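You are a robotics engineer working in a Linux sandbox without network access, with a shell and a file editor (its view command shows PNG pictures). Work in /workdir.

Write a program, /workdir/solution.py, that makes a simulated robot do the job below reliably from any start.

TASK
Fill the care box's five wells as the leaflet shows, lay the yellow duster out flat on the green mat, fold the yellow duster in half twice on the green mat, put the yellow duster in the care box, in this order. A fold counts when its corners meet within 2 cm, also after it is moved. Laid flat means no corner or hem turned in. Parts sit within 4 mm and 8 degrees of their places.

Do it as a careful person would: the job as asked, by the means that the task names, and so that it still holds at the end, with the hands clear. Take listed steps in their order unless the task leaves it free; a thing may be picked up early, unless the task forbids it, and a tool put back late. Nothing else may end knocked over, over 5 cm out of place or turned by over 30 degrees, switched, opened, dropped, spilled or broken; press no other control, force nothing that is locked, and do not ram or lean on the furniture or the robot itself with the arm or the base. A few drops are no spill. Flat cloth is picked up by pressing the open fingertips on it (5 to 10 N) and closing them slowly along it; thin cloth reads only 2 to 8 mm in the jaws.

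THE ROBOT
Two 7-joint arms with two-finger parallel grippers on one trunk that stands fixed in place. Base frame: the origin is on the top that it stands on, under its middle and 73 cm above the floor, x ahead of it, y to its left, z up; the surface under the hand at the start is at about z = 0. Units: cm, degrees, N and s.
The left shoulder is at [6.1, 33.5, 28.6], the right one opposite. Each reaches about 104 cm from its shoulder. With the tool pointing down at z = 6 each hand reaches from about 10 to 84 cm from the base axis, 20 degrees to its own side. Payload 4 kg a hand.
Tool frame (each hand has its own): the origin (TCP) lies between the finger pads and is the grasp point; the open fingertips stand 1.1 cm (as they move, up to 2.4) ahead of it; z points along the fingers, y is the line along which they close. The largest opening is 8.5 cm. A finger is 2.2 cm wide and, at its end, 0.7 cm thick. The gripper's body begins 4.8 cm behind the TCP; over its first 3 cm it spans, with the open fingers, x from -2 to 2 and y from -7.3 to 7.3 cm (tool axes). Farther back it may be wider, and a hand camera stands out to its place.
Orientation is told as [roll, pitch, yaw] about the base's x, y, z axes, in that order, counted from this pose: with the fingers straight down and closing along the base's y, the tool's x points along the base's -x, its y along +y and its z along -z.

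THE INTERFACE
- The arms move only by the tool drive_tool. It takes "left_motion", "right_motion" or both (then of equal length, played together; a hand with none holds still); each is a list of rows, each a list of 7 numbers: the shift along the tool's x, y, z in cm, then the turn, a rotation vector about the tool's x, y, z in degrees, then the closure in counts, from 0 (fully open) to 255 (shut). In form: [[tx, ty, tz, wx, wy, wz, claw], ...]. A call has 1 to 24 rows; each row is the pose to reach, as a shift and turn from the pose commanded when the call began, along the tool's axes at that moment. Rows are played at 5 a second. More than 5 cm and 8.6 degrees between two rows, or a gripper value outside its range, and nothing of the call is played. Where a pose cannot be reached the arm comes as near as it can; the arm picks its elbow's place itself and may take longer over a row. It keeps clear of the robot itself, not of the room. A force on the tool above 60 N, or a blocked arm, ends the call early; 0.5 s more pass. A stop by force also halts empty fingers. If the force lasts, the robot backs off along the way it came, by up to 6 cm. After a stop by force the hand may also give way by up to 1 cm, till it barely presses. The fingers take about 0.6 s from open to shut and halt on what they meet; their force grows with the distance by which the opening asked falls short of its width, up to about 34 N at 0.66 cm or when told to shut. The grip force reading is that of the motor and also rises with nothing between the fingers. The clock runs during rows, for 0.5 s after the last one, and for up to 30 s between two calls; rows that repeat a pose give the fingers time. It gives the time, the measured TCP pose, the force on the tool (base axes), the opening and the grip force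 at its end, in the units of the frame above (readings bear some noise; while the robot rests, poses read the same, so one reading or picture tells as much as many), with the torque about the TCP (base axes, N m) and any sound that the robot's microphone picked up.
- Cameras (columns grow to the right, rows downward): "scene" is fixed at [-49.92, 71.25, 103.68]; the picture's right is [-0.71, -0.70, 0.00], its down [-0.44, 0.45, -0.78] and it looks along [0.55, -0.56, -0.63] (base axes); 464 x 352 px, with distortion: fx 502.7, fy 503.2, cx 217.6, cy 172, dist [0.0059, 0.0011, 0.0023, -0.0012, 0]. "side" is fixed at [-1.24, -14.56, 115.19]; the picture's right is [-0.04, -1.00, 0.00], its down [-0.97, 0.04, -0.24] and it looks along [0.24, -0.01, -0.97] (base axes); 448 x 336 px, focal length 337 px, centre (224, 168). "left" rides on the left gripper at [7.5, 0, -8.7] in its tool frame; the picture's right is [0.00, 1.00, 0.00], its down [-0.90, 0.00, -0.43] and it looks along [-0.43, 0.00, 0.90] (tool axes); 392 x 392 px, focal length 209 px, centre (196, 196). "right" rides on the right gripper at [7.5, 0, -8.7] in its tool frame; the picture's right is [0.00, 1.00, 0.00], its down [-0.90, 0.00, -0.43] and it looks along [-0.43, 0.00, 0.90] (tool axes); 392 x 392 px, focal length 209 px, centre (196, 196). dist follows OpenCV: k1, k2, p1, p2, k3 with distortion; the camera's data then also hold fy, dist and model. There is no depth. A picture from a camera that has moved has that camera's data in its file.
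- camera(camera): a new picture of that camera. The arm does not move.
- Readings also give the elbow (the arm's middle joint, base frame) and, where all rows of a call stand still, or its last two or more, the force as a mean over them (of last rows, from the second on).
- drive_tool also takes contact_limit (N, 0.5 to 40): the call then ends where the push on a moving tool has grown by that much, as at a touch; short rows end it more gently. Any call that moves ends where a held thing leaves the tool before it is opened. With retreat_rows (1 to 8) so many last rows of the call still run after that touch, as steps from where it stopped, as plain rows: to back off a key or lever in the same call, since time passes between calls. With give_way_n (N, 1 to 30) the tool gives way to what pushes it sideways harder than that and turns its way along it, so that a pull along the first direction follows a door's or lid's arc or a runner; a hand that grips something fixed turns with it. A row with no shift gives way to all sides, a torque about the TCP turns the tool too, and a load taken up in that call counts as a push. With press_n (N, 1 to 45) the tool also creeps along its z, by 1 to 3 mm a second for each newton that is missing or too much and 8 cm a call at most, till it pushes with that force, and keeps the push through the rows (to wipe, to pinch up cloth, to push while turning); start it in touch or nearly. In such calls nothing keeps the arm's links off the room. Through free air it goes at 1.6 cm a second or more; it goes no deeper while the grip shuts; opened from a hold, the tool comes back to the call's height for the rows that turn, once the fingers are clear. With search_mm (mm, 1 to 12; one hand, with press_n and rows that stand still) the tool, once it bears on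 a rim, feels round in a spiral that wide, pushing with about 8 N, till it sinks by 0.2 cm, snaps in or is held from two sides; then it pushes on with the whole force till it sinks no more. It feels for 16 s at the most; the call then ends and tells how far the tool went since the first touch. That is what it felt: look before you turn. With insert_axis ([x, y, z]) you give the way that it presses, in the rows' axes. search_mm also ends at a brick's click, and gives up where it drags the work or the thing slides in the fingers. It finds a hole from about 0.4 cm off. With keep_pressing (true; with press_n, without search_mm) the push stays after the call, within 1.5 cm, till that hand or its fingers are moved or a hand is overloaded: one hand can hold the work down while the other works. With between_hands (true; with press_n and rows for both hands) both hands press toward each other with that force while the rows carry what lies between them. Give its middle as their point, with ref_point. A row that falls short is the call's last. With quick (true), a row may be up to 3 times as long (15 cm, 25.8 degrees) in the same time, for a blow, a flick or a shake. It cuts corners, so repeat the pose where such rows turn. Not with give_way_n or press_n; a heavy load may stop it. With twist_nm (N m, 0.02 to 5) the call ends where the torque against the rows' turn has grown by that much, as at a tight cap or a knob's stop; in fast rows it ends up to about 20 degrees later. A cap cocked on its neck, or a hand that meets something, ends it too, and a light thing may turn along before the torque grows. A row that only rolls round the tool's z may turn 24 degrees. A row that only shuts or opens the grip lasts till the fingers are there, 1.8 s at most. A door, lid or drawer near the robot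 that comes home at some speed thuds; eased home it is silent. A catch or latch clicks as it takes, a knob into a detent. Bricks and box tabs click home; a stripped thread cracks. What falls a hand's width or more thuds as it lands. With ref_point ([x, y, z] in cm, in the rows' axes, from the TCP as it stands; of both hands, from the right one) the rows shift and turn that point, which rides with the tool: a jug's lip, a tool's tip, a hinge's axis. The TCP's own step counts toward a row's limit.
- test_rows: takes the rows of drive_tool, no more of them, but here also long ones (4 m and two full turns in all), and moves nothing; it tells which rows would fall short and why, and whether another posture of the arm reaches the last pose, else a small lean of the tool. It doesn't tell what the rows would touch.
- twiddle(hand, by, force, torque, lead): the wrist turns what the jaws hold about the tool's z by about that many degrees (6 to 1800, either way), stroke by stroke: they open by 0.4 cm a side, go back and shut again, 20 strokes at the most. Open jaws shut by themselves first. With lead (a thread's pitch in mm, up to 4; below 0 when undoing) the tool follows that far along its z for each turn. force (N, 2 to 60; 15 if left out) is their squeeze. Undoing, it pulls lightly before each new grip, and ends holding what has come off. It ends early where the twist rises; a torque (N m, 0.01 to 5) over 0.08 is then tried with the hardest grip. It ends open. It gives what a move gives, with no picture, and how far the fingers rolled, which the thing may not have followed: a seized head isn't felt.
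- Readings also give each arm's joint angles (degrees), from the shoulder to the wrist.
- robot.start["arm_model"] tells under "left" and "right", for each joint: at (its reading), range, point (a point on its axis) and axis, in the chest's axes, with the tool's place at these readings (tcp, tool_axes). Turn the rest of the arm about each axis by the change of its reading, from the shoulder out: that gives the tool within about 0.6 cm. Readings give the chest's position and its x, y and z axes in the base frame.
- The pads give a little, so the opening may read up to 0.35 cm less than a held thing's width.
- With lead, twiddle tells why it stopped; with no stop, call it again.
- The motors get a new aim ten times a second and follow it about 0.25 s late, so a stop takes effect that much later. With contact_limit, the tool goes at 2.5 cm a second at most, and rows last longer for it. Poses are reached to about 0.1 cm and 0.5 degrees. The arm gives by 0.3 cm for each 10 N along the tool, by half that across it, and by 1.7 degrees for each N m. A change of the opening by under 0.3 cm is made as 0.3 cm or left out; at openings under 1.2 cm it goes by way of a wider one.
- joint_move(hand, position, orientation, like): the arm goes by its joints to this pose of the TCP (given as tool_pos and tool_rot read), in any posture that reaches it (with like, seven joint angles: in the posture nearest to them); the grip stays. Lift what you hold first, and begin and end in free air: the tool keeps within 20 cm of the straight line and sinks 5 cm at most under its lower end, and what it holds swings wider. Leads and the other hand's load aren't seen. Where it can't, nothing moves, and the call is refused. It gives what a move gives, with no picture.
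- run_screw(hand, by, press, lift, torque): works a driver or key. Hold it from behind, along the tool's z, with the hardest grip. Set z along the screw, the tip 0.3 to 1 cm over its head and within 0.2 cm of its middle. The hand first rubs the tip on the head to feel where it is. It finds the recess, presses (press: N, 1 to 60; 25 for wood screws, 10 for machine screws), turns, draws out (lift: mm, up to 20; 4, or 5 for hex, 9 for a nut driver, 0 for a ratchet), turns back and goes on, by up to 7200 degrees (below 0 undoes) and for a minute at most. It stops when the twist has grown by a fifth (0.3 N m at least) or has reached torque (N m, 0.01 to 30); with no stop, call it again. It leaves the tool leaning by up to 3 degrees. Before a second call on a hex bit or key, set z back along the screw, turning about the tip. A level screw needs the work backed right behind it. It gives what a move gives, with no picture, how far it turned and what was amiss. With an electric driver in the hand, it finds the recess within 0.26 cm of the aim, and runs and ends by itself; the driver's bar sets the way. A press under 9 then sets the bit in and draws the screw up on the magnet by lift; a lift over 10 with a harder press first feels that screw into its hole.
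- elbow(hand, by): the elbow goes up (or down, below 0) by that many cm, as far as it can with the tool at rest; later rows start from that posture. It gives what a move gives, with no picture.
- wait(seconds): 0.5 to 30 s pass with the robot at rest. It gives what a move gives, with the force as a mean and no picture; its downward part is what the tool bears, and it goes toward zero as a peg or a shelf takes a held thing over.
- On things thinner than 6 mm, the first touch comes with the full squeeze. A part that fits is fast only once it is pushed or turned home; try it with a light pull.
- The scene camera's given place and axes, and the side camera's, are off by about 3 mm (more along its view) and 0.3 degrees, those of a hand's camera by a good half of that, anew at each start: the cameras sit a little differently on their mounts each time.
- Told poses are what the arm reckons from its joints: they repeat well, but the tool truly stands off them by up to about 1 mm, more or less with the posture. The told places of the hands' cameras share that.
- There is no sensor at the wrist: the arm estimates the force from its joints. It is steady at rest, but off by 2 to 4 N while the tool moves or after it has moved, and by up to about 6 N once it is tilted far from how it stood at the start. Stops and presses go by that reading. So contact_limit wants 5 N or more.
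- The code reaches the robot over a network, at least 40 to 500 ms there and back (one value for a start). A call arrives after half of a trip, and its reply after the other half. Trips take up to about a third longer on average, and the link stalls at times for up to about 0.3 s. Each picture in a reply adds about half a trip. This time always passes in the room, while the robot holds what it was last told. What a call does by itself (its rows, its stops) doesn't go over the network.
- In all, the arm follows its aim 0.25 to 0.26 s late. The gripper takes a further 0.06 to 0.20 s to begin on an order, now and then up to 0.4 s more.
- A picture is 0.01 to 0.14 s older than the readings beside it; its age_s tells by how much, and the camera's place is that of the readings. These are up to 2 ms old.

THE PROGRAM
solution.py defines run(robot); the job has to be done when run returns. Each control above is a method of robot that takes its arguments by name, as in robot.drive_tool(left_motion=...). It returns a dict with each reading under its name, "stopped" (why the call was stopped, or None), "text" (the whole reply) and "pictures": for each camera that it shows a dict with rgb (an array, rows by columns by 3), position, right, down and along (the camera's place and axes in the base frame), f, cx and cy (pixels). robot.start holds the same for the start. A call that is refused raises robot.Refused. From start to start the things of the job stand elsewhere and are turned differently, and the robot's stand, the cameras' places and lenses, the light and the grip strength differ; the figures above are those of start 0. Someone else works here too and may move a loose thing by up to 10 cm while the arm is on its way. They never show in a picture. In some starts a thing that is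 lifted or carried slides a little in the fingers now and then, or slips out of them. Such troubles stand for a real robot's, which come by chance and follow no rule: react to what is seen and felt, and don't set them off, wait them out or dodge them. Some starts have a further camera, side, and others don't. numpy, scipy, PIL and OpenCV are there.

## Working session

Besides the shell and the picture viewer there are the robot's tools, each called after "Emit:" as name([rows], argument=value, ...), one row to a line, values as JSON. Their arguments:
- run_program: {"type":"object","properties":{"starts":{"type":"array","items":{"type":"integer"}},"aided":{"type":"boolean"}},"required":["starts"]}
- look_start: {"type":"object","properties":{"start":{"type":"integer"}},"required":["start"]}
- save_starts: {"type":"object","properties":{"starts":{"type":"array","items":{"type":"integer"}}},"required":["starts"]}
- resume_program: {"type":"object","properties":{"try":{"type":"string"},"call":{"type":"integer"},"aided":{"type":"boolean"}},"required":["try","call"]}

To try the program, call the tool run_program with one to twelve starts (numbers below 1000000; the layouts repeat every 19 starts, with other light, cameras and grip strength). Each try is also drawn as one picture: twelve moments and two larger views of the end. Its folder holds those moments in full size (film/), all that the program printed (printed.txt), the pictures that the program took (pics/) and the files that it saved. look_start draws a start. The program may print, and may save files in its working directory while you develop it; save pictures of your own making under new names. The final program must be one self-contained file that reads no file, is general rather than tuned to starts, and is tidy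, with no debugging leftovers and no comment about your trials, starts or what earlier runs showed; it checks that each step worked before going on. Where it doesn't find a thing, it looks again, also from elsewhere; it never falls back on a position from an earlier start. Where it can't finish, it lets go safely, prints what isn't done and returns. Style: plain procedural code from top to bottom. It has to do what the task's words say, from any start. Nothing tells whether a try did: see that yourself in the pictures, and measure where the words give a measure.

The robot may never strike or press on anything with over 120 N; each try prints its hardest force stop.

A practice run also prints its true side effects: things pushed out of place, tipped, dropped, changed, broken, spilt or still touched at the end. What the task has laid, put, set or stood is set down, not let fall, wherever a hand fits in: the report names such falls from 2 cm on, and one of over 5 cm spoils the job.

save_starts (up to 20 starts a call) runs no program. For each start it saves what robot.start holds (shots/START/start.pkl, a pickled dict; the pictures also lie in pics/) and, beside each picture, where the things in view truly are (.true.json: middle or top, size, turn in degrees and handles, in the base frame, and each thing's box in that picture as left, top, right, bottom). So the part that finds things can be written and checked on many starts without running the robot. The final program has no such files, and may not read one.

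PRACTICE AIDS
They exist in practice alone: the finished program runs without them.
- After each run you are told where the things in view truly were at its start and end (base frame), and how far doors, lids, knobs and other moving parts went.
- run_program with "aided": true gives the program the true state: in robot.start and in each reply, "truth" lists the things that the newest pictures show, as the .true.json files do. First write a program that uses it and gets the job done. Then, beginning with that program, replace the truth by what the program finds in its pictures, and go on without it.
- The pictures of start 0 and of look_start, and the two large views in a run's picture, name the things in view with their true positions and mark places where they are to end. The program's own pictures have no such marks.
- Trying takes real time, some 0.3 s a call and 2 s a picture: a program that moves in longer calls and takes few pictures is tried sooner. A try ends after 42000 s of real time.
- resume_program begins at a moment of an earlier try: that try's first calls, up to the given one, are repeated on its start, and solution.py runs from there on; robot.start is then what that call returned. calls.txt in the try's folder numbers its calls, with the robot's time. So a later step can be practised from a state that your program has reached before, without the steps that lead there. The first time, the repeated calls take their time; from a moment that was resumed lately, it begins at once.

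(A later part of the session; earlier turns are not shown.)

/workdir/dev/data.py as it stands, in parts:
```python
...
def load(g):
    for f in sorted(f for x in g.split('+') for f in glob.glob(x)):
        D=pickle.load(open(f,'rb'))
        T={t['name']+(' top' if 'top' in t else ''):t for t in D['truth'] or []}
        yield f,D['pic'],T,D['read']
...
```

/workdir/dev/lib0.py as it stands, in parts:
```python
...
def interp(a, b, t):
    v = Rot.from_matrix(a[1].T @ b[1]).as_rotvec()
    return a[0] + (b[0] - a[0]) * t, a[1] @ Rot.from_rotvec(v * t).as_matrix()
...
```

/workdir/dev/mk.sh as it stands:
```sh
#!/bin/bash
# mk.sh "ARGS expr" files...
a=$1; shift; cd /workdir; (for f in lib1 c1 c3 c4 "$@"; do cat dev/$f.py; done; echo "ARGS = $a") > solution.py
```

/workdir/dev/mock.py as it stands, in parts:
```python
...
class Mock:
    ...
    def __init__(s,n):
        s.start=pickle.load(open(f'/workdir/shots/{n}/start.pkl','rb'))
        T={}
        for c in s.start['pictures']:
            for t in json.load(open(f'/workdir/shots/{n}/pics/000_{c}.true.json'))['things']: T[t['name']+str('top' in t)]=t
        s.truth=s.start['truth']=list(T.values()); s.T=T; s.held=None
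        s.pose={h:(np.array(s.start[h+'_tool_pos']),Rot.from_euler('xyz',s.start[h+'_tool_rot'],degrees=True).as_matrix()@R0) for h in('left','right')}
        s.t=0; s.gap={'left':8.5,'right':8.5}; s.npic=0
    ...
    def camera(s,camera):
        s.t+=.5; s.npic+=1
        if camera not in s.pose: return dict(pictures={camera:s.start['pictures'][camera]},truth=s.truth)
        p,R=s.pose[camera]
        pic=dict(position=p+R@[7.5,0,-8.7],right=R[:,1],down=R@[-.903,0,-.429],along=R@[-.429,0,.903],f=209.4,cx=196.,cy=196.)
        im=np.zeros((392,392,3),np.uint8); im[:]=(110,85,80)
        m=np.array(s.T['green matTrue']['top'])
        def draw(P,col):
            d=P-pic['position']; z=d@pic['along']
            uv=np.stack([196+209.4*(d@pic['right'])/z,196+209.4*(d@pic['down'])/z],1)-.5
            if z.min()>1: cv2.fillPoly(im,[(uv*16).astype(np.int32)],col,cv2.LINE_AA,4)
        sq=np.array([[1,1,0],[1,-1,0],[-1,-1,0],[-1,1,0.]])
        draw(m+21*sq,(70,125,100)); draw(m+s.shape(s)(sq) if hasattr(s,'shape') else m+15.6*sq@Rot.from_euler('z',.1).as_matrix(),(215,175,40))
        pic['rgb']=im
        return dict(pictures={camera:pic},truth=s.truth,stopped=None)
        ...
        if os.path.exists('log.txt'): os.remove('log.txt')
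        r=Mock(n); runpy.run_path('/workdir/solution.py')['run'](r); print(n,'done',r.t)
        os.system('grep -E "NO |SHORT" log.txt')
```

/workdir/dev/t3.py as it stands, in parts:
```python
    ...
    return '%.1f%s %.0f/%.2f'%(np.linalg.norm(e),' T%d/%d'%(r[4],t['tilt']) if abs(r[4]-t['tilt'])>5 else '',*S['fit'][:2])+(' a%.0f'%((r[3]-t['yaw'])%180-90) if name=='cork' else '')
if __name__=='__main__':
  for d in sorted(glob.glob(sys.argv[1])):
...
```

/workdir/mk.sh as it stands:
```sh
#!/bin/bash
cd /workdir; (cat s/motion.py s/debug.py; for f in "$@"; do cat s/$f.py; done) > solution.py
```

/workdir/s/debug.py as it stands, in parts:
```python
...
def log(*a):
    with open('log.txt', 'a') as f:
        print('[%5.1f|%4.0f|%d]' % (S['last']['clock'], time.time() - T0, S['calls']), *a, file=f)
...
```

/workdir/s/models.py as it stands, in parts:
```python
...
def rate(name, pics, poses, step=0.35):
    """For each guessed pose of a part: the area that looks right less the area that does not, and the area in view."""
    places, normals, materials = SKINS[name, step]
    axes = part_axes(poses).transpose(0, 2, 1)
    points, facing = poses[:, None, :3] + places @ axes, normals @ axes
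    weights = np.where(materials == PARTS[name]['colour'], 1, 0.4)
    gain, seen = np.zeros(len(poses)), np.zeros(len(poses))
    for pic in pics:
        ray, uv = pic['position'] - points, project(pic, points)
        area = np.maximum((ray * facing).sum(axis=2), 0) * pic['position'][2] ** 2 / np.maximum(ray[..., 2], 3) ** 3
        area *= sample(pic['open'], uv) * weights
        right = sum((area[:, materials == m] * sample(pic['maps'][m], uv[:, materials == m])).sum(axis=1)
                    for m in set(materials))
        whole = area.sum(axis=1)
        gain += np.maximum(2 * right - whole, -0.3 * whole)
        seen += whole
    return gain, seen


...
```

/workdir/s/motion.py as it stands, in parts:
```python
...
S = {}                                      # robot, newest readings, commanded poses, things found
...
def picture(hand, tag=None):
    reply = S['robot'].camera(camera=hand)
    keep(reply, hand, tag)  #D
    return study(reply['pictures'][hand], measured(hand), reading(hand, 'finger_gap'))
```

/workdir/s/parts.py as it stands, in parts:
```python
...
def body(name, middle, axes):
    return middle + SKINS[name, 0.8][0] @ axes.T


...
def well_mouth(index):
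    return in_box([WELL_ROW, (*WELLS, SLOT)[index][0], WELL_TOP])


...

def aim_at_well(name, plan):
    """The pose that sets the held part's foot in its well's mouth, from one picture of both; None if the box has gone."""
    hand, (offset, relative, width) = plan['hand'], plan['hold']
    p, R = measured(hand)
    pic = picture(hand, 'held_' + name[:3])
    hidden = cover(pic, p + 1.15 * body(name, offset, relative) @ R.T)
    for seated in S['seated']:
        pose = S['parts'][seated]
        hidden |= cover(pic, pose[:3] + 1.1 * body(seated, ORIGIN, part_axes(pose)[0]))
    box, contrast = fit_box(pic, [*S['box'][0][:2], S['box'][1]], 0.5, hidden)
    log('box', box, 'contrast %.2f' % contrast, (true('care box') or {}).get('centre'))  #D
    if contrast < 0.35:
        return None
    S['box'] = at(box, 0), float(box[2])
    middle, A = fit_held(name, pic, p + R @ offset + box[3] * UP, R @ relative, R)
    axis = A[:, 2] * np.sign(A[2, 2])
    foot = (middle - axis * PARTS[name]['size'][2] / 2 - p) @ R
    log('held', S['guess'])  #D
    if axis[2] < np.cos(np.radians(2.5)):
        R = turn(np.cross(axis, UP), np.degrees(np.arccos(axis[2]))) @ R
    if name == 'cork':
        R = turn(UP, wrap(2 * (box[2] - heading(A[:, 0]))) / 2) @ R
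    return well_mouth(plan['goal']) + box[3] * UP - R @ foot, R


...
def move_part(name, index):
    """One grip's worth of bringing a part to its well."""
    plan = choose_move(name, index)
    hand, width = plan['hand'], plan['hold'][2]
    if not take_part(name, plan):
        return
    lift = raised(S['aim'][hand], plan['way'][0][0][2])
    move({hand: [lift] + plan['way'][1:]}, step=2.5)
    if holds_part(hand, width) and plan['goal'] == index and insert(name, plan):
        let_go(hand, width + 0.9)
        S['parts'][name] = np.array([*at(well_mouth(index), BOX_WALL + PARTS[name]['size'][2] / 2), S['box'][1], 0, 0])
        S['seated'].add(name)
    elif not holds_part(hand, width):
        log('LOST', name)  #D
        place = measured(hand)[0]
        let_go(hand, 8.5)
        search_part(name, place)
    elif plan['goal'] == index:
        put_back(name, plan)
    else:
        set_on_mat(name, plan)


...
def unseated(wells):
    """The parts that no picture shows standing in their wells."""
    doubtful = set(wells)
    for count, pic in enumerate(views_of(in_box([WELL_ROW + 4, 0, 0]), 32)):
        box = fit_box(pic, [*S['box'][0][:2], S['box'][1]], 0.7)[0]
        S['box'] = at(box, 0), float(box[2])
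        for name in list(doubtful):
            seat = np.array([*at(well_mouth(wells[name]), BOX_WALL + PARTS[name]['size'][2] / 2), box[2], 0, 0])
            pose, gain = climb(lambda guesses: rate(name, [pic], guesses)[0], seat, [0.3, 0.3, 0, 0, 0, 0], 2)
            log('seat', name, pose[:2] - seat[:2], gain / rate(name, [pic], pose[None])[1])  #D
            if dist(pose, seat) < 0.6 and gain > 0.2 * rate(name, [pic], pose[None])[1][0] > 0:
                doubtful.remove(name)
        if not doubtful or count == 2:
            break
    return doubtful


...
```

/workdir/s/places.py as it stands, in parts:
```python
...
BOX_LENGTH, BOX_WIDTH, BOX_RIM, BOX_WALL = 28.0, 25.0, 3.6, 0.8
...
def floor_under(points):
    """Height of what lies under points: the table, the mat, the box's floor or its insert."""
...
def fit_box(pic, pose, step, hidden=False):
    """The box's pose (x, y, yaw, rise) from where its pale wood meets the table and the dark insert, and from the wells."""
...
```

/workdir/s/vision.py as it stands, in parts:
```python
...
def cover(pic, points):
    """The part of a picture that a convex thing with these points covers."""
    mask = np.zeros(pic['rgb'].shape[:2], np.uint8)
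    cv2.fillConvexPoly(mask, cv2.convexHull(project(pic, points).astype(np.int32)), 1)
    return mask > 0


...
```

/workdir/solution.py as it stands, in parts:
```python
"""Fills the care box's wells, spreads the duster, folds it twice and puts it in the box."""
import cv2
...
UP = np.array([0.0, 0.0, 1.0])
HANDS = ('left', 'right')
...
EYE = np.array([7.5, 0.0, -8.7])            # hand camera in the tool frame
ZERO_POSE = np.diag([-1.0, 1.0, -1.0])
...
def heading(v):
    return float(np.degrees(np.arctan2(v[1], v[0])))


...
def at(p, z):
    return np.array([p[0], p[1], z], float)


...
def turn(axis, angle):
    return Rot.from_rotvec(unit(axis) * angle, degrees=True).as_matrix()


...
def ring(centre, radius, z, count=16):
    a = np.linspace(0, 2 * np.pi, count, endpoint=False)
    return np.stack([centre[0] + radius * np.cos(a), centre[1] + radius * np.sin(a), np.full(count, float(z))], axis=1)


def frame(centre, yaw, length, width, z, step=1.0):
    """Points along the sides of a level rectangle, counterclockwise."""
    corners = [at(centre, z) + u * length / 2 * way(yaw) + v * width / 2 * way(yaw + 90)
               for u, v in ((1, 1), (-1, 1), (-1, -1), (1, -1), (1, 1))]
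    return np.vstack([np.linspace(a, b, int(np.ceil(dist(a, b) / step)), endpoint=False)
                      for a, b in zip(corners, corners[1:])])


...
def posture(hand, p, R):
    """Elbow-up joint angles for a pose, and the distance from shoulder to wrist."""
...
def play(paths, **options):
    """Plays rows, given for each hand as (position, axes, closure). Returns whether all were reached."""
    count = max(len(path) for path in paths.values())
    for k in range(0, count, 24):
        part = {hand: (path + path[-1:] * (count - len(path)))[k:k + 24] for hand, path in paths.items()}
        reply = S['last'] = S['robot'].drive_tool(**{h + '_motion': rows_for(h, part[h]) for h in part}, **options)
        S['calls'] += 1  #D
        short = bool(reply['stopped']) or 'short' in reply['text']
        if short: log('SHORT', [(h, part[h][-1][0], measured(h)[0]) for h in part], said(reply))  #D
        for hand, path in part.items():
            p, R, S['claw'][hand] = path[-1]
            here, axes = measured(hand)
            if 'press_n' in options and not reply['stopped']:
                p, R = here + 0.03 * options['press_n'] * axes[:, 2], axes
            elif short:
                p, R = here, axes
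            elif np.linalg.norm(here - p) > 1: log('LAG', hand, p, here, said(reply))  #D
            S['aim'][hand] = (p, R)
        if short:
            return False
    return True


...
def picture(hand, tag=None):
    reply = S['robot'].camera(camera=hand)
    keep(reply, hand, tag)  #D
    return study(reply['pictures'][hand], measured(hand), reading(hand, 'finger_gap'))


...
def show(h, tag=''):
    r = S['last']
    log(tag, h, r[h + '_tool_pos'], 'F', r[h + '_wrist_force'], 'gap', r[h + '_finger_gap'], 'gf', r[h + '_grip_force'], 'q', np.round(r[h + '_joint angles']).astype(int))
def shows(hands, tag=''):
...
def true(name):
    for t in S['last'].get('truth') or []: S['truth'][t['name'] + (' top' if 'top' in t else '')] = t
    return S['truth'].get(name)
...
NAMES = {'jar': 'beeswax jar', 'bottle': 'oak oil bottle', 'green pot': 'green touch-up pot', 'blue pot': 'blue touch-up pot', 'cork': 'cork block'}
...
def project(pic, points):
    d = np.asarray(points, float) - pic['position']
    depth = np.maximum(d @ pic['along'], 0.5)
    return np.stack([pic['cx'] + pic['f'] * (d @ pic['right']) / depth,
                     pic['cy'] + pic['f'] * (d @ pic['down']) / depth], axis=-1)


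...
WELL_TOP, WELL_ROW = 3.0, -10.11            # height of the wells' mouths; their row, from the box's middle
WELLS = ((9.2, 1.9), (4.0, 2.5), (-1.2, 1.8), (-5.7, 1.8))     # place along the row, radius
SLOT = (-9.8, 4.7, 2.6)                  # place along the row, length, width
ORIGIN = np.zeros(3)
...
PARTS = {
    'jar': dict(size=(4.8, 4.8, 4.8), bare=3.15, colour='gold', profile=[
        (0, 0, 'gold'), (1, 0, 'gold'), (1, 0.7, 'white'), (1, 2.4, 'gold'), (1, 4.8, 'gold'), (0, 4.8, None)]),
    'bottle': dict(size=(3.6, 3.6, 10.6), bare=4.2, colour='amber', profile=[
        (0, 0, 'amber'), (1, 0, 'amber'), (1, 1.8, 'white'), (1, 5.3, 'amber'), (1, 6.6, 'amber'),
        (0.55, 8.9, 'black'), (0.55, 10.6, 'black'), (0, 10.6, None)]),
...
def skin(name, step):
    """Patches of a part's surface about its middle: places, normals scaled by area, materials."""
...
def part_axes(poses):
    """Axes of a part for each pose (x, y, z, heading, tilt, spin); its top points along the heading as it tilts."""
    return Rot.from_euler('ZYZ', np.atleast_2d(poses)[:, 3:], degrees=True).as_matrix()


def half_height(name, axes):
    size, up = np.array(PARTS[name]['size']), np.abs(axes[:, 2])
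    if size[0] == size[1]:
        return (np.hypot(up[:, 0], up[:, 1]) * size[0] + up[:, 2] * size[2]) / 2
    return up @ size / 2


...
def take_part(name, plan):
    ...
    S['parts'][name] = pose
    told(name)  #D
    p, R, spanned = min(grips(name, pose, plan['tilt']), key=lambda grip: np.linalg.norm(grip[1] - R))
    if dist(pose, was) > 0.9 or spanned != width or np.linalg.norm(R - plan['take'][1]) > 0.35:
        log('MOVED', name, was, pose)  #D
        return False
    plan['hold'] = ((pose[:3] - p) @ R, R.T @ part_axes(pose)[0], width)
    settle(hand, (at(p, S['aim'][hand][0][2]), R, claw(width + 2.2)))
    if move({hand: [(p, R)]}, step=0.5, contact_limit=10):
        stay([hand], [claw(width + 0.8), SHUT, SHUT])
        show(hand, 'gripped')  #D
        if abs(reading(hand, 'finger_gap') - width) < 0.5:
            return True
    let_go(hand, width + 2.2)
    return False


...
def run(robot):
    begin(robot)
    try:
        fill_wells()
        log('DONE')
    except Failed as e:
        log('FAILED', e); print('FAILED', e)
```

```bash
cd /workdir; cat > dev/mock2.py <<'E'
"""kinematic stand-in with crude rendering of box and parts"""
import sys, os, pickle, json, time, numpy as np, cv2
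G={'__name__':'sol'}; exec(compile(open('/workdir/solution.py').read(),'/workdir/solution.py','exec'),G); globals().update({k:v for k,v in G.items() if not k.startswith('__')})
class Refused(Exception): pass
COL=dict(white=(225,220,210),gold=(200,160,50),amber=(150,75,25),black=(45,45,48),sage=(125,165,150),blue=(90,115,170))
class Mock:
    Refused=Refused
    def __init__(s,n,slip):
        s.start=pickle.load(open(f'/workdir/shots/{n%19}/start.pkl','rb')); s.rng=np.random.default_rng(n); s.slip=slip
        T={}
        for c in s.start['pictures']:
            for t in json.load(open(f'/workdir/shots/{n%19}/pics/000_{c}.true.json'))['things']: T[t['name']+str('top' in t)]=t
        s.mat=np.array(T['green matTrue']['top']); s.box=at(T['care boxFalse']['centre'],0)
        s.parts={k:[np.array(T[v+'False']['centre']),turn(UP,T[v+'False']['yaw']+90)] for k,v in NAMES.items()}
        s.pose={h:(np.array(s.start[h+'_tool_pos']),Rot.from_euler('xyz',s.start[h+'_tool_rot'],degrees=True).as_matrix()@ZERO_POSE) for h in HANDS}
        s.t=0; s.gap={h:8.5 for h in HANDS}; s.held=None; s.skin={k:skin(k,0.07) for k in PARTS}
        s.col={k:np.array([COL.get(m) or np.array((200,160,115))*(.45+.8*(hash(tuple((p*5).astype(int)))%97/97)) for p,m in zip(v[0],v[2])]).clip(0,255) for k,v in s.skin.items()}
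    def truth(s):
        return [dict(name=NAMES[k],centre=m.round(2),yaw=round(heading(A[:,0])),tilt=round(np.degrees(np.arccos(np.clip(A[2,2],-1,1))))) for k,(m,A) in s.parts.items()]+[dict(name='care box',centre=s.box)]
    def reply(s,stop=None,text=''):
        r=dict(s.start,clock=s.t,pictures={},stopped=stop,text=text,truth=s.truth())
        for h,(p,R) in s.pose.items():
            r[h+'_tool_pos']=p.round(2).tolist(); r[h+'_tool_rot']=Rot.from_matrix(R@ZERO_POSE).as_euler('xyz',degrees=True).tolist(); r[h+'_finger_gap']=s.gap[h]; r[h+'_joint angles']=posture(h,p,R)[0]
        return r
    def floor(s,m,A,k):
        foot=m-A[:,2]*np.sign(A[2,2])*PARTS[k]['size'][2]/2; l=foot-s.box
        if abs(l[0]+10.1)<4 and abs(l[1])<12.5: return .8 if min(np.hypot(l[0]-WELL_ROW,l[1]-w[0]) for w in (*WELLS,SLOT))<.11 else 3.0
        return .2 if np.abs(m-s.mat)[:2].max()<21 else .8 if abs(l[0])<14 and abs(l[1])<12.5 else 0
    def drive_tool(s,left_motion=None,right_motion=None,**kw):
        stop=None
        for h,m in(('left',left_motion),('right',right_motion)):
            if m is None: continue
            m=np.array(m); assert 1<=len(m)<=24 and m[:,6].min()>=0 and m[:,6].max()<=255
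            p,R=s.pose[h]; prev=np.zeros(7)
            for row in m:
                assert np.linalg.norm(row[:3]-prev[:3])<=5,(h,row,prev)
                assert np.degrees((Rot.from_rotvec(prev[3:6],degrees=True).inv()*Rot.from_rotvec(row[3:6],degrees=True)).magnitude())<=8.6,(h,row,prev)
                prev=row; s.t+=.2
                RR=R@Rot.from_rotvec(row[3:6],degrees=True).as_matrix(); pp=p+R@row[:3]
                if not 25<posture(h,pp,RR)[1]<73: print('reach',h,pp.round(1),'t',s.t)
                s.pose[h]=(pp,RR); s.gap[h]=float(np.interp(row[6],[0,100,126.5,229],[8.52,5.24,4.17,0]))
                if row[6]>250 and s.held is None:
                    for k,(c,A) in s.parts.items():
                        o=(c-pp)@RR
                        if np.linalg.norm(o)<3.6 and abs(o[1])<1: s.held=(h,k,o*[1,0,1],RR.T@A,np.abs(RR[:,1]@A).argmax()); s.t0=s.t; s.drop=s.slip>0 and s.rng.random()<.5
                if s.held and s.held[0]==h:
                    _,k,o,rel,ax=s.held; c,A=s.parts[k]=[pp+RR@o,RR@rel]; under=s.floor(c,A,k)+half_height(k,A[None])[0]-c[2]
                    if row[6]<220: s.held=None; c[2]+=under; under<-1 and print('FALL',k,under); continue
                    s.gap[h]=PARTS[k]['size'][ax]
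                    if under>.1 and 'contact_limit' in kw: stop='touch'; break
                    if under>.3: print('RAM',k,under)
                    if s.drop and s.t>s.t0+2.2:
                        s.slip-=1; s.held=None; s.gap[h]=0; stop='left the tool'
                        A=part_axes(np.array([0,0,0,s.rng.uniform(0,360),s.rng.choice([90,90,90,90,180]),s.rng.choice([0,90])]))[0]
                        c=c+s.rng.normal(0,1.5,3); c[2]=s.floor(c,A,k)+half_height(k,A[None])[0]; s.parts[k]=[c,A]; print('slip',k,c.round(1),A[:,2].round(1)); break
        s.t+=.9
        return s.reply(stop)
    def joint_move(s,hand,position,orientation,like=None):
        s.pose[hand]=(np.array(position),Rot.from_euler('xyz',orientation,degrees=True).as_matrix()@ZERO_POSE); s.t+=8
        return s.reply()
    def test_rows(s,**kw):
        assert all(len(v)<=24 for v in kw.values()); return dict(text='')
    def wait(s,seconds): s.t+=seconds; return s.reply()
    def camera(s,camera):
        s.t+=.3; p,R=s.pose[camera]
        pic=dict(position=p+R@EYE,right=R[:,1],down=R@[-.903,0,-.429],along=R@[-.429,0,.903],f=209.4,cx=196.,cy=196.)
        im=np.zeros((392,392,3),np.uint8); im[:]=(110,85,80)
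        def draw(P,col):
            P=P[(P-pic['position'])@pic['along']>2]
            if len(P)>2: cv2.fillConvexPoly(im,cv2.convexHull(((project(pic,P)-.5)*16).astype(np.int32)),col,cv2.LINE_8,4)
        draw(frame(s.mat,0,42,42,.2),(70,125,100))
        draw(np.vstack([frame(s.box,0,28,25,z) for z in (0,3.6)]),(225,190,145))
        draw(frame(s.box+[WELL_ROW,0,0],0,6.2,23.4,3),(100,75,70))
        for a,r in WELLS: draw(ring(s.box+[WELL_ROW,a,0],r,3,40),(50,38,30))
        draw(frame(s.box+[WELL_ROW,SLOT[0],0],0,*SLOT[1:],3),(50,38,30))
        for y,c in ((-18,(70,150,120)),(-20.5,(60,90,160))): draw(s.box+[20,y,14]+ring(ORIGIN,1.2,0)[:,[2,0,1]],c)
        if hasattr(s,'cloth'): draw(s.cloth,(215,175,40))
        P=np.vstack([m+s.skin[k][0]@A.T for k,(m,A) in s.parts.items()]); C=np.vstack([s.col[k] for k in s.parts])
        ok=~((np.abs(P-s.box-[WELL_ROW,0,0])<[3,12,3]).all(1)); P,C=P[ok],C[ok]
        d=(P-pic['position'])@pic['along']; o=np.argsort(-d); o=o[d[o]>2]; uv=np.floor(project(pic,P[o])).astype(int); ok=((uv>=0)&(uv<391)).all(1); o=o[ok]; uv=uv[ok]
        front=np.vstack([s.skin[k][1]@A.T for k,(m,A) in s.parts.items()])[~((np.abs(np.vstack([m+s.skin[k][0]@A.T for k,(m,A) in s.parts.items()])-s.box-[WELL_ROW,0,0])<[3,12,3]).all(1))]
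        f=(front[o]*(pic['position']-P[o])).sum(1)>0; o=o[f]; uv=uv[f]
        lay=np.zeros_like(im); lay[uv[:,1],uv[:,0]]=C[o]; full=cv2.morphologyEx(lay,cv2.MORPH_CLOSE,np.ones((3,3))); lay=np.where(lay.any(2,keepdims=True),lay,full)
        pic['rgb']=cv2.GaussianBlur(np.where(lay.any(2,keepdims=True),lay,im),(0,0),.6)
        return dict(pictures={camera:pic},truth=s.truth(),stopped=None)
if __name__=='__main__':
    n=int(sys.argv[1]); d=f'/tmp/mock/start{n}'; os.system(f'rm -rf {d}; mkdir -p {d}'); os.chdir(d)
    r=Mock(n,int(sys.argv[2])); t0=time.time(); run(r); print(n,'done',round(r.t),'cpu',round(time.time()-t0),{k:(m-r.box).round(1).tolist() for k,(m,A) in r.parts.items()})
E
OMP_NUM_THREADS=1 python3 dev/mock2.py 0 0; cut -c1-200 /tmp/mock/start0/log.txt
```

```text
RAM cork 0.5074336146921476
FAILED the jar does not go into its well
0 done 304 cpu 23 {'jar': [-10.2, 4.0, 3.2], 'bottle': [-10.1, 9.3, 6.1], 'green pot': [-10.2, -1.3, 3.6], 'blue pot': [-10.1, -5.6, 3.6], 'cork': [-10.1, -9.8, 4.3]}
[  6.0|   1|5] leaflet 0.959459125995636 0.9493592977523804 (158, 240) (135, 240)
[ 25.5|   3|12] found jar [  5.44 -23.81   2.4    0.     0.     0.  ] (array([  5.4, -23.9,   2.4]), 117, 0) [133.66   0.99]
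[ 25.5|   3|12] found bottle [ 14.69 -15.5    5.3    0.     0.     0.  ] (array([ 14.6, -15.5,   5.3]), 132, 0) [133.66   0.99]
[ 25.5|   3|12] found green pot [ 17.62 -32.75   2.8    0.     0.     0.  ] (array([ 17.6, -32.7,   2.8]), 56, 0) [133.66   0.99]
[ 25.5|   3|12] found blue pot [ 14.81 -26.06   2.8    0.     0.     0.  ] (array([ 14.8, -26.2,   2.8]), -6, 0) [133.66   0.99]
[ 25.5|   3|12] found cork [ 22.56 -16.69   3.5   15.     0.     0.  ] (array([ 22.6, -16.7,   3.5]), -164, 0) [133.66   0.99]
[ 28.7|   3|16] PLAN jar right 1 cost 48 tilt -40 w 4.8 [  5.44 -23.04   5.66] 90 15 [16.94 -5.7  13.96]
[ 33.5|   3|20] found jar [  5.44 -23.94   2.4    0.     0.     0.  ] (array([  5.4, -23.9,   2.4]), 117, 0) [85.1   0.99]
[ 39.5|   3|23] gripped right [5.44, -23.16, 5.66] F [0.0, 0.0, 0.0] gap 4.8 gf 0.0 q [ 91  40   0 135  -1  44   0]
[ 46.3|   4|26] box [ 41.05 -28.49  -0.08   0.05] contrast 0.62 [ 41.  -28.5   0. ]
[ 46.3|   4|26] held [-0.14 -0.01  0.    0.  ]
[ 48.5|   4|27] probe [0. 0. 0.] [-0.04 -0.01  6.2 ]
[ 52.0|   4|28] SHORT [('right', array([ 31.56, -24.32,   5.96]), array([ 31.56, -24.33,   6.21]))] ['']
[ 52.0|   4|28] sunk 2.45 [0.0, 0.0, 0.0]
[ 57.4|   4|33] PLAN bottle left 0 cost 21 tilt 20 w 3.6 [ 14.69 -15.09   6.78] -90 -75 [25.12 -5.93 12.58]
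[ 63.0|   5|37] found bottle [ 14.62 -15.5    5.3    0.     0.     0.  ] (array([ 14.6, -15.5,   5.3]), 132, 0) [11.01  0.69]
[ 70.8|   5|40] gripped left [14.63, -15.09, 6.78] F [0.0, 0.0, 0.0] gap 3.6 gf 0.1 q [ 77  34   0 118 -27  10  38]
[ 76.0|   5|43] box [ 41.01 -28.46  -0.11   0.12] contrast 0.92 [ 41.  -28.5   0. ]
[ 76.0|   5|43] held [-0.03  0.   -0.14  0.  ]
[ 78.2|   5|44] probe [0. 0. 0.] [0.02 0.09 9.24]
[ 81.9|   5|45] SHORT [('left', array([ 30.81, -18.81,   7.22]), array([ 30.8 , -18.81,   7.46]))] ['']
[ 81.9|   5|45] sunk 2.46 [0.0, 0.0, 0.0]
[ 88.3|   6|50] PLAN green pot right 2 cost 46 tilt -40 w 3.4 [ 18.4  -32.75   5.76] 0 -60 [ 24.08 -30.2   11.56]
[ 92.7|   6|54] found green pot [ 17.62 -32.69   2.8    0.     0.     0.  ] (array([ 17.6, -32.7,   2.8]), 56, 0) [56.11  0.99]
[ 98.9|   6|57] gripped right [18.4, -32.68, 5.76] F [0.0, 0.0, 0.0] gap 3.4 gf 0.0 q [  1  41   0 130   0  49   0]
[103.3|   6|60] box [ 40.85 -28.3    1.11  -0.01] contrast 0.68 [ 41.  -28.5   0. ]
[103.3|   6|60] held [-0.04  0.01  0.03  0.  ]
[105.5|   6|61] probe [0. 0. 0.] [-0.15  0.07  6.57]
[107.2|   6|62] SHORT [('right', array([ 31.14, -30.31,   6.03]), array([ 31.14, -30.31,   8.59]))] ['']
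[107.2|   6|62] sunk 0.14 [0.0, 0.0, 0.0]
[109.8|   6|64] probe [ 0.07 -0.13  0.  ] [-0.08 -0.06  6.57]
[113.5|   6|65] SHORT [('right', array([ 31.21, -30.44,   6.03]), array([ 31.21, -30.44,   6.26]))] ['']
[113.5|   6|65] sunk 2.47 [0.0, 0.0, 0.0]
[118.5|   6|70] PLAN blue pot left 3 cost 47 tilt 40 w 3.4 [ 15.36 -25.52   5.76] -135 -89 [ 23.01 -29.68  12.81]
[124.9|   6|74] found blue pot [ 14.75 -26.25   2.8    0.     0.     0.  ] (array([ 14.8, -26.2,   2.8]), -6, 0) [15.93  1.  ]
[131.1|   6|77] gripped left [15.29, -25.7, 5.75] F [0.0, 0.0, 0.0] gap 3.4 gf 0.1 q [ 62  51   0  95 -66  42 126]
[135.5|   7|80] box [ 41.04 -28.48  -0.17   0.28] contrast 0.92 [ 41.  -28.5   0. ]
[135.5|   7|80] held [ 0.06  0.   -0.22  0.  ]
[137.5|   7|81] probe [0. 0. 0.] [0.02 0.06 6.83]
[141.4|   7|82] SHORT [('left', array([ 30.9 , -33.44,   6.28]), array([ 30.9 , -33.44,   6.28]))] ['']
[141.4|   7|82] sunk 2.70 [0.0, 0.0, 0.0]
[148.4|   7|87] PLAN cork right 4 cost 22 tilt -20 w 4.5 [ 22.46 -16.29   6.98] 105 -90 [ 28.06 -26.18  15.28]
[154.8|   7|91] found cork [ 22.56 -16.75   3.5   16.     0.     0.  ] (array([ 22.6, -16.7,   3.5]), -164, 0) [64.46  0.97]
[161.2|   7|94] gripped right [22.45, -16.35, 6.98] F [0.0, 0.0, 0.0] gap 4.5 gf 0.0 q [ 63  28   0 133  23  36  22]
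[170.1|   7|98] box [ 40.94 -28.64   0.33   0.12] contrast 0.85 [ 41.  -28.5   0. ]
[170.1|   7|98] held [-0.34  0.    0.04  0.  ]
[172.3|   7|99] probe [0. 0. 0.] [0.   0.11 7.26]
[174.8|   7|100] SHORT [('right', array([ 30.89, -38.56,   7.24]), array([ 30.89, -38.56,   8.88]))] ['']
[174.8|   7|100] sunk 1.06 [0.0, 0.0, 0.0]
[177.4|   7|102] probe [ 0.   -0.15  0.  ] [ 0.   -0.04  7.25]
[181.1|   7|103] SHORT [('right', array([ 30.89, -38.71,   7.24]), array([ 30.89, -38.71,   7.47]))] ['']
[181.1|   7|103] sunk 2.47 [0.0, 0.0, 0.0]
[186.5|   7|107] seat bottle [0.75 1.05] [0.73]
[186.5|   7|107] seat jar [0.3  1.05] [0.87]
[186.5|   7|107] seat cork [-0.45  0.75] [0.86]
[186.5|   7|107] seat blue pot [-0.15  0.9 ] [0.79]
[186.5|   7|107] seat green pot [0.15 0.9 ] [0.84]
[188.5|   7|110] seat bottle [0.75 1.2 ] [0.73]
[188.5|   7|110] seat jar [0.3  1.05] [0.85]
[188.5|   7|110] seat cork [-2.1  -1.95] [0.7]
[188.5|   7|110] seat blue pot [0.  1.2] [0.67]
[188.5|   7|110] seat green pot [0.15 1.05] [0.78]
[191.3|   8|113] seat bottle [1.35 3.15] [nan]
[191.3|   8|113] seat jar [0.45 0.6 ] [0.79]
[191.3|   8|113] seat cork [-0.15  0.45] [0.94]
[191.3|   8|113] seat blue pot [0.3  0.45] [0.79]
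[191.3|   8|113] seat green pot [0.3 0.3] [0.78]
[195.5|   8|119] found bottle [ 30.95 -19.11   6.3  239.     0.     0.  ] (array([ 30.91, -19.21,   6.1 ]), 147, 0) [33.04  0.7 ]
[199.5|   8|125] found jar [ 31.56 -24.44   5.4    0.     0.     0.  ] (array([ 30.85, -24.52,   3.2 ]), 42, 0) [49.39  0.63]
[199.5|   9|127] PLAN jar right 1 cost 21 tilt -10 w 4.8 [ 31.62 -24.24   8.66] 75 -44 [ 30.81 -24.89  13.66]
[203.2|   9|131] found jar [ 31.56 -23.12   5.4    0.     0.     0.  ] (array([ 30.85, -24.52,   3.2 ]), 42, 0) [28.57  0.48]
[203.2|   9|131] MOVED jar [ 31.56 -24.44   5.4    0.     0.     0.  ] [ 31.56 -23.12   5.4    0.     0.     0.  ]
[203.2|  11|133] PLAN jar right 1 cost 22 tilt -10 w 4.8 [ 31.67 -23.31   8.66] -60 -44 [ 41.41 -30.42  13.66]
[209.3|  11|137] found jar [ 31.81 -25.44   5.4    0.     0.     0.  ] (array([ 30.85, -24.52,   3.2 ]), 42, 0) [32.82  0.57]
[209.3|  11|137] MOVED jar [ 31.56 -23.12   5.4    0.     0.     0.  ] [ 31.81 -25.44   5.4    0.     0.     0.  ]
[209.3|  12|139] PLAN jar right 1 cost 21 tilt -10 w 4.8 [ 31.92 -25.26   8.66] 60 -44 [ 31.01 -25.35  13.66]
[215.0|  12|143] found jar [ 31.5 -23.5   5.4   0.    0.    0. ] (array([ 30.85, -24.52,   3.2 ]), 42, 0) [31.34  0.53]
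[215.0|  12|143] MOVED jar [ 31.81 -25.44   5.4    0.     0.     0.  ] [ 31.5 -23.5   5.4   0.    0.    0. ]
[215.0|  13|145] PLAN jar right 1 cost 21 tilt -10 w 4.8 [ 31.5  -23.29   8.66] 90 -44 [ 36.08 -27.18  13.66]
[218.5|  13|149] found jar [ 30.94 -23.44   5.4    0.     0.     0.  ] (array([ 30.85, -24.52,   3.2 ]), 42, 0) [24.85  0.4 ]
[224.5|  13|152] gripped right [30.94, -23.23, 8.65] F [0.0, 0.0, 0.0] gap 0.0 gf 0.0 q [ 31  22   0 133  17  31  44]
[226.6|  14|155] PLAN jar right 1 cost 21 tilt -10 w 4.8 [ 30.99 -23.24   8.66] 75 -44 [ 42.23 -26.99  13.66]
[229.2|  14|159] found jar [ 31.31 -23.44   5.4    0.     0.     0.  ] (array([ 30.85, -24.52,   3.2 ]), 42, 0) [23.7   0.38]
[235.2|  14|162] gripped right [31.36, -23.23, 8.65] F [0.0, 0.0, 0.0] gap 0.0 gf 0.0 q [ 29  23   0 130  13  34  35]
[237.3|  15|165] PLAN jar right 1 cost 21 tilt -10 w 4.8 [ 31.31 -23.23   8.66] 90 -44 [ 41.81 -28.8   13.66]
[239.9|  15|169] found jar [ 30.75 -23.     5.4    0.     0.     0.  ] (array([ 30.85, -24.52,   3.2 ]), 42, 0) [25.27  0.41]
[245.9|  15|172] gripped right [30.75, -22.79, 8.65] F [0.0, 0.0, 0.0] gap 0.0 gf 0.0 q [ 32  22   0 133  16  32  43]
[248.0|  16|175] PLAN jar right 1 cost 22 tilt -10 w 4.8 [ 30.8  -22.8    8.66] 75 -44 [ 42.38 -25.36  16.16]
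[250.6|  17|179] found jar [ 31.12 -23.44   5.4    0.     0.     0.  ] (array([ 30.85, -24.52,   3.2 ]), 42, 0) [20.95  0.33]
[256.6|  17|182] gripped right [31.18, -23.23, 8.65] F [0.0, 0.0, 0.0] gap 0.0 gf 0.0 q [ 29  23   0 131  13  34  34]
[258.7|  18|185] PLAN jar right 1 cost 21 tilt -10 w 4.8 [ 31.12 -23.23   8.66] 90 -44 [ 42.05 -27.78  13.66]
[261.3|  18|189] found jar [ 30.94 -23.44   5.4    0.     0.     0.  ] (array([ 30.85, -24.52,   3.2 ]), 42, 0) [26.24  0.42]
[267.3|  18|192] gripped right [30.94, -23.23, 8.65] F [0.0, 0.0, 0.0] gap 0.0 gf 0.0 q [ 31  22   0 133  17  31  44]
[269.4|  19|195] PLAN jar right 1 cost 21 tilt -10 w 4.8 [ 30.99 -23.24   8.66] 75 -44 [ 42.23 -26.99  13.66]
[272.0|  19|199] found jar [ 31.19 -22.75   5.4    0.     0.     0.  ] (array([ 30.85, -24.52,   3.2 ]), 42, 0) [24.81  0.41]
[278.0|  19|202] gripped right [31.24, -22.55, 8.65] F [0.0, 0.0, 0.0] gap 0.0 gf 0.0 q [ 30  24   0 130  12  34  34]
[280.1|  20|205] PLAN jar right 1 cost 22 tilt -10 w 4.8 [ 31.24 -22.55   8.66] 75 -44 [ 42.29 -27.1   14.91]
[282.5|  20|209] NOT THERE jar [ 31.19 -22.75   5.4    0.     0.     0.  ] [ 30.81 -25.     5.4   81.    90.     0.  ]
[287.9|  21|215] found jar [ 31.56 -24.31   5.4    0.     0.     0.  ] (array([ 30.85, -24.52,   3.2 ]), 42, 0) [49.83  0.63]
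[287.9|  22|217] PLAN jar right 1 cost 23 tilt -10 w 4.8 [ 31.67 -24.49   8.66] -60 -44 [ 31.12 -24.81  12.41]
[292.8|  22|221] found jar [ 31.44 -25.25   5.4    0.     0.     0.  ] (array([ 30.85, -24.52,   3.2 ]), 42, 0) [32.45  0.54]
[292.8|  22|221] MOVED jar [ 31.56 -24.31   5.4    0.     0.     0.  ] [ 31.44 -25.25   5.4    0.     0.     0.  ]
[292.8|  23|223] PLAN jar right 1 cost 23 tilt -10 w 4.8 [ 31.54 -25.43   8.66] -60 -44 [ 31.05 -25.27  13.66]
[295.5|  23|227] found jar [ 31.5  -25.38   5.4    0.     0.     0.  ] (array([ 30.85, -24.52,   3.2 ]), 42, 0) [33.87  0.55]
[301.5|  23|230] gripped right [31.6, -25.55, 8.65] F [0.0, 0.0, 0.0] gap 0.0 gf 0.0 q [  6  22   0 134 -19  30 -49]
[303.6|  23|231] FAILED the jar does not go into its well/workdir/solution.py:1088: RuntimeWarning: invalid value encountered in divide
  log('seat', name, pose[:2] - seat[:2], gain / rate(name, [pic], pose[None])[1])  #D
```

```bash
cd /workdir; python3 - <<'E'
s=open('s/models.py').read()
s=s.replace("    weights = np.where(materials == PARTS[name]['colour'], 1, 0.4)\n","    weights = np.where(materials == PARTS[name]['colour'], 1, 0.4) * (points[..., 2] > floor_under(poses)[:, None])\n")
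open('s/models.py','w').write(s)
s=open('s/parts.py').read()
s=s.replace("""    hidden = cover(pic, p + 1.15 * body(name, offset, relative) @ R.T)
    for seated in S['seated']:
        pose = S['parts'][seated]
        hidden |= cover(pic, pose[:3] + 1.1 * body(seated, ORIGIN, part_axes(pose)[0]))
    box, contrast = fit_box(pic, [*S['box'][0][:2], S['box'][1]], 0.5, hidden)
    log('box', box, 'contrast %.2f' % contrast, (true('care box') or {}).get('centre'))  #D
    if contrast < 0.35:
        return None
    S['box'] = at(box, 0), float(box[2])
""","""    box = refit_box(pic, cover(pic, p + body(name, offset, 1.15 * relative) @ R.T))
    if box is None:
        return None
""")
s=s.replace("""def aim_at_well(""","""def refit_box(pic, hidden=False):
    \"\"\"Notes the box's place from a close picture. Returns its pose (x, y, yaw, rise), or None if it is not there.\"\"\"
    for name in S['seated']:
        pose = S['parts'][name]
        hidden = hidden | cover(pic, body(name, pose[:3], 1.1 * part_axes(pose)[0]))
    box, contrast = fit_box(pic, [*S['box'][0][:2], S['box'][1]], 0.5, hidden)
    log('box', box, 'contrast %.2f' % contrast, (true('care box') or {}).get('centre'))  #D
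    if contrast < 0.35:
        return None
    S['box'] = at(box, 0), float(box[2])
    return box


def seat(name, index):
    return np.array([*at(well_mouth(index), BOX_WALL + PARTS[name]['size'][2] / 2), S['box'][1], 0, 0])


def aim_at_well(""")
s=s.replace("""        S['parts'][name] = np.array([*at(well_mouth(index), BOX_WALL + PARTS[name]['size'][2] / 2), S['box'][1], 0, 0])
""","""        S['parts'][name] = seat(name, index)
""")
a=s.index("        box = fit_box(pic, [*S['box'][0][:2], S['box'][1]], 0.7)"); b=s.index("        if not doubtful or count == 2")
s=s[:a]+"""        refit_box(pic)
        for name in list(doubtful):
            gain, seen = rate(name, [pic], seat(name, wells[name])[None])
            log('seat', name, gain, seen)  #D
            if gain[0] > 2 + 0.2 * seen[0]:
                doubtful.remove(name)
"""+s[b:]
open('s/parts.py','w').write(s)
E
./mk.sh vision places models parts x2; export OMP_NUM_THREADS=1; for p in "1 2" "2 2" "3 2" "4 2" "6 2" "13 2"; do echo $p; done | xargs -P2 -L1 python3 dev/mock2.py
```

```text
slip jar [23.5 -5.3  2.4] [-0.3  1.  -0. ]
FAILED no hand can take the jar where it is
2 done 60 cpu 4 {'jar': [-17.5, 8.2, 2.4], 'bottle': [-36.8, -1.7, 5.3], 'green pot': [-29.7, 20.2, 2.8], 'blue pot': [-30.8, 8.9, 2.8], 'cork': [-21.3, -1.7, 3.5]}
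slip jar [ 31.4 -35.9   2.4] [ 0.1  1.  -0. ]
slip jar [ 39.7 -26.9   2.4] [0.5 0.8 0. ]
FAILED no hand can take the jar where it is
3 done 65 cpu 5 {'jar': [-1.3, -13.4, 2.4], 'bottle': [-26.4, -14.3, 5.3], 'green pot': [-27.2, 20.4, 2.8], 'blue pot': [-23.8, 5.0, 2.8], 'cork': [-24.1, -7.0, 3.5]}
slip green pot [ 15.1 -16.9   1.7] [ 0.9 -0.3  0. ]
slip green pot [32.4  1.3  3. ] [ 0. -0. -1.]
FAILED the green pot does not go into its well
1 done 310 cpu 11 {'jar': [-10.1, 4.0, 3.2], 'bottle': [-10.1, 9.2, 6.1], 'green pot': [-7.5, 25.1, 1.9], 'blue pot': [-19.8, -5.0, 2.8], 'cork': [-18.9, 6.2, 3.5]}
slip bottle [ 24.8 -24.    4.8] [-0.7  0.7  0. ]
slip bottle [ 25.1 -14.    1.8] [-0.4 -0.9  0. ]
FAILED no hand can take the bottle where it is
6 done 105 cpu 6 {'jar': [-9.9, 4.3, 3.4], 'bottle': [-15.9, 9.5, 1.8], 'green pot': [-39.9, 3.3, 2.8], 'blue pot': [-1.7, -19.2, 2.8], 'cork': [-31.5, 26.0, 3.5]}
slip blue pot [ 15.9 -12.1   1.7] [-0.8 -0.6  0. ]
slip blue pot [33.1 18.3  1.9] [-0.9  0.4  0. ]
4 done 341 cpu 10 {'jar': [-10.1, 4.0, 3.2], 'bottle': [-10.2, 9.2, 6.1], 'green pot': [-10.1, -1.2, 3.6], 'blue pot': [-10.2, -5.8, 3.6], 'cork': [-10.2, -9.8, 4.3]}
slip blue pot [  4.5 -21.3   1.7] [0.9 0.5 0. ]
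slip blue pot [35.5  2.6  3. ] [ 0. -0. -1.]
FAILED the blue pot does not go into its well
13 done 368 cpu 14 {'jar': [-10.2, 4.0, 3.2], 'bottle': [-10.2, 9.3, 6.1], 'green pot': [-10.2, -1.3, 5.8], 'blue pot': [-7.5, 25.0, 1.9], 'cork': [-18.3, -5.2, 3.5]}
```

```bash
cd /tmp/mock; for n in 2 3 6; do echo == $n; tail -4 start$n/log.txt | cut -c1-170; done; echo; grep -A22 -m1 LOST start1/log.txt | cut -c1-170
```

```text
== 2
[ 41.0|   3|24] SHORT [('right', array([30.83, -9.32, 11.3 ]), array([27.19, -7.95, 11.3 ]))] ['']
[ 41.0|   3|24] LOST jar
[ 59.4|   3|35] found jar [ 23.5   -5.25   2.4  108.    90.     0.  ] (array([23.51, -5.25,  2.4 ]), -163, 90) [52.81  0.98]
[ 59.4|   4|35] FAILED no hand can take the jar where it is
== 3
[ 58.4|   4|41] SHORT [('right', array([34.24, 11.15,  8.53]), array([ 34.97, -26.6 ,   8.52]))] ['']
[ 58.4|   4|41] LOST jar
[ 65.0|   4|48] found jar [ 39.62 -26.94   2.4   57.    90.     0.  ] (array([ 39.68, -26.92,   2.4 ]), 148, 90) [52.2   0.99]
[ 65.0|   5|48] FAILED no hand can take the jar where it is
== 6
[ 97.0|   6|60] SHORT [('left', array([33.98,  1.53,  8.73]), array([ 24.58, -14.54,   8.73]))] ['']
[ 97.0|   6|60] LOST bottle
[104.2|   6|67] found bottle [ 25.06 -14.06   1.8  245.    90.     0.  ] (array([ 25.05, -14.01,   1.8 ]), -117, 90) [54.4   0.95]
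[104.2|   6|67] FAILED no hand can take the bottle where it is

[114.7|   7|69] LOST green pot
[122.3|   7|76] found green pot [ 15.06 -16.88   1.7  342.    90.     0.  ] (array([ 15.08, -16.91,   1.7 ]), -27, 90) [31.39  0.97]
[122.3|   7|78] PLAN green pot left lie cost 90 tilt 0 w 3.4 [ 15.54 -17.03   2.7 ] -18 -46 [22.2  -4.62  5.4 ]
[126.2|   7|82] found green pot [ 15.06 -16.88   1.7  341.    90.     0.  ] (array([ 15.08, -16.91,   1.7 ]), -27, 90) [20.01  0.99]
[132.8|   7|85] gripped left [15.53, -17.04, 2.7] F [0.0, 0.0, 0.0] gap 3.4 gf 0.1 q [ 79  47   0  93   0  40 -60]
[139.9|   7|88] SHORT [('left', array([33.84,  1.22,  2.1 ]), array([33.84,  1.22,  2.79]))] ['']
[139.9|   7|88] staged left [33.84, 1.22, 2.79] F [0.0, 0.0, 0.0] gap 3.4 gf 0.1 q [ 49  40   0 111   0  29  -3]
[142.0|   8|91] PLAN green pot left lie cost 61 tilt 0 w 3.4 [33.84  1.22  2.9 ] -46 -46 [33.84  1.22  5.4 ]
[144.6|   8|95] found green pot [ 33.5    1.56   1.9  315.    90.     0.  ] (array([33.52,  1.55,  1.9 ]), -126, 90) [20.07  0.97]
[151.2|   8|98] gripped left [33.86, 1.21, 2.9] F [0.0, 0.0, 0.0] gap 3.4 gf 0.1 q [ 49  39   0 111   0  30  -4]
[153.6|   8|100] SHORT [('left', array([33.84,  1.22,  4.4 ]), array([33.85,  1.22,  4.4 ]))] ['']
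[154.9|   8|101] SHORT [('left', array([33.84,  1.22,  2.1 ]), array([33.85,  1.22,  3.94]))] ['']
[154.9|   8|101] staged left [33.85, 1.22, 3.94] F [0.0, 0.0, 0.0] gap 3.4 gf 0.1 q [ 49  38   0 111   0  31  -3]
[157.0|   8|104] PLAN green pot left lie cost 61 tilt 0 w 3.4 [33.84  1.22  2.9 ] -46 -46 [33.84  1.22  5.4 ]
[159.6|   8|108] NOT THERE green pot [ 33.5    1.58   1.9  -45.81  90.     0.  ] [ 33.12   2.     3.     0.   180.     0.  ]
[164.4|   8|114] found green pot [ 33.12   2.06   3.     0.   180.     0.  ] (array([33.09,  2.  ,  3.  ]), 1, 180) [15.38  0.79]
[167.8|   9|118] PLAN green pot right lie cost 131 tilt -50 w 3.4 [34.01  1.82  5.8 ] -15 -31 [29.33 -1.02  8.3 ]
[173.6|   9|122] found green pot [ 33.06   2.     3.     0.   180.     0.  ] (array([33.09,  2.  ,  3.  ]), 1, 180) [52.84  0.99]
[179.8|   9|125] gripped right [33.95, 1.76, 5.8] F [0.0, 0.0, 0.0] gap 3.4 gf 0.0 q [ 29  61   0  76 -33  84 -29]
[187.5|   9|128] SHORT [('right', array([31.09,  3.02,  2.02]), array([31.09,  3.02,  2.48]))] ['']
[187.5|   9|128] staged right [31.09, 3.02, 2.48] F [0.0, 0.0, 0.0] gap 3.4 gf 0.0 q [  80   52    0  102   48   54 -150]
[194.3|   9|133] PLAN green pot left lie cost 61 tilt 0 w 3.4 [33.93  1.33  2.9 ] -31 -46 [33.89  1.27  5.4 ]
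[199.1|  10|137] found green pot [ 33.44   1.62   1.9  329.    90.     0.  ] (array([33.5 ,  1.58,  1.9 ]), 59, 90) [20.04  0.97]
```

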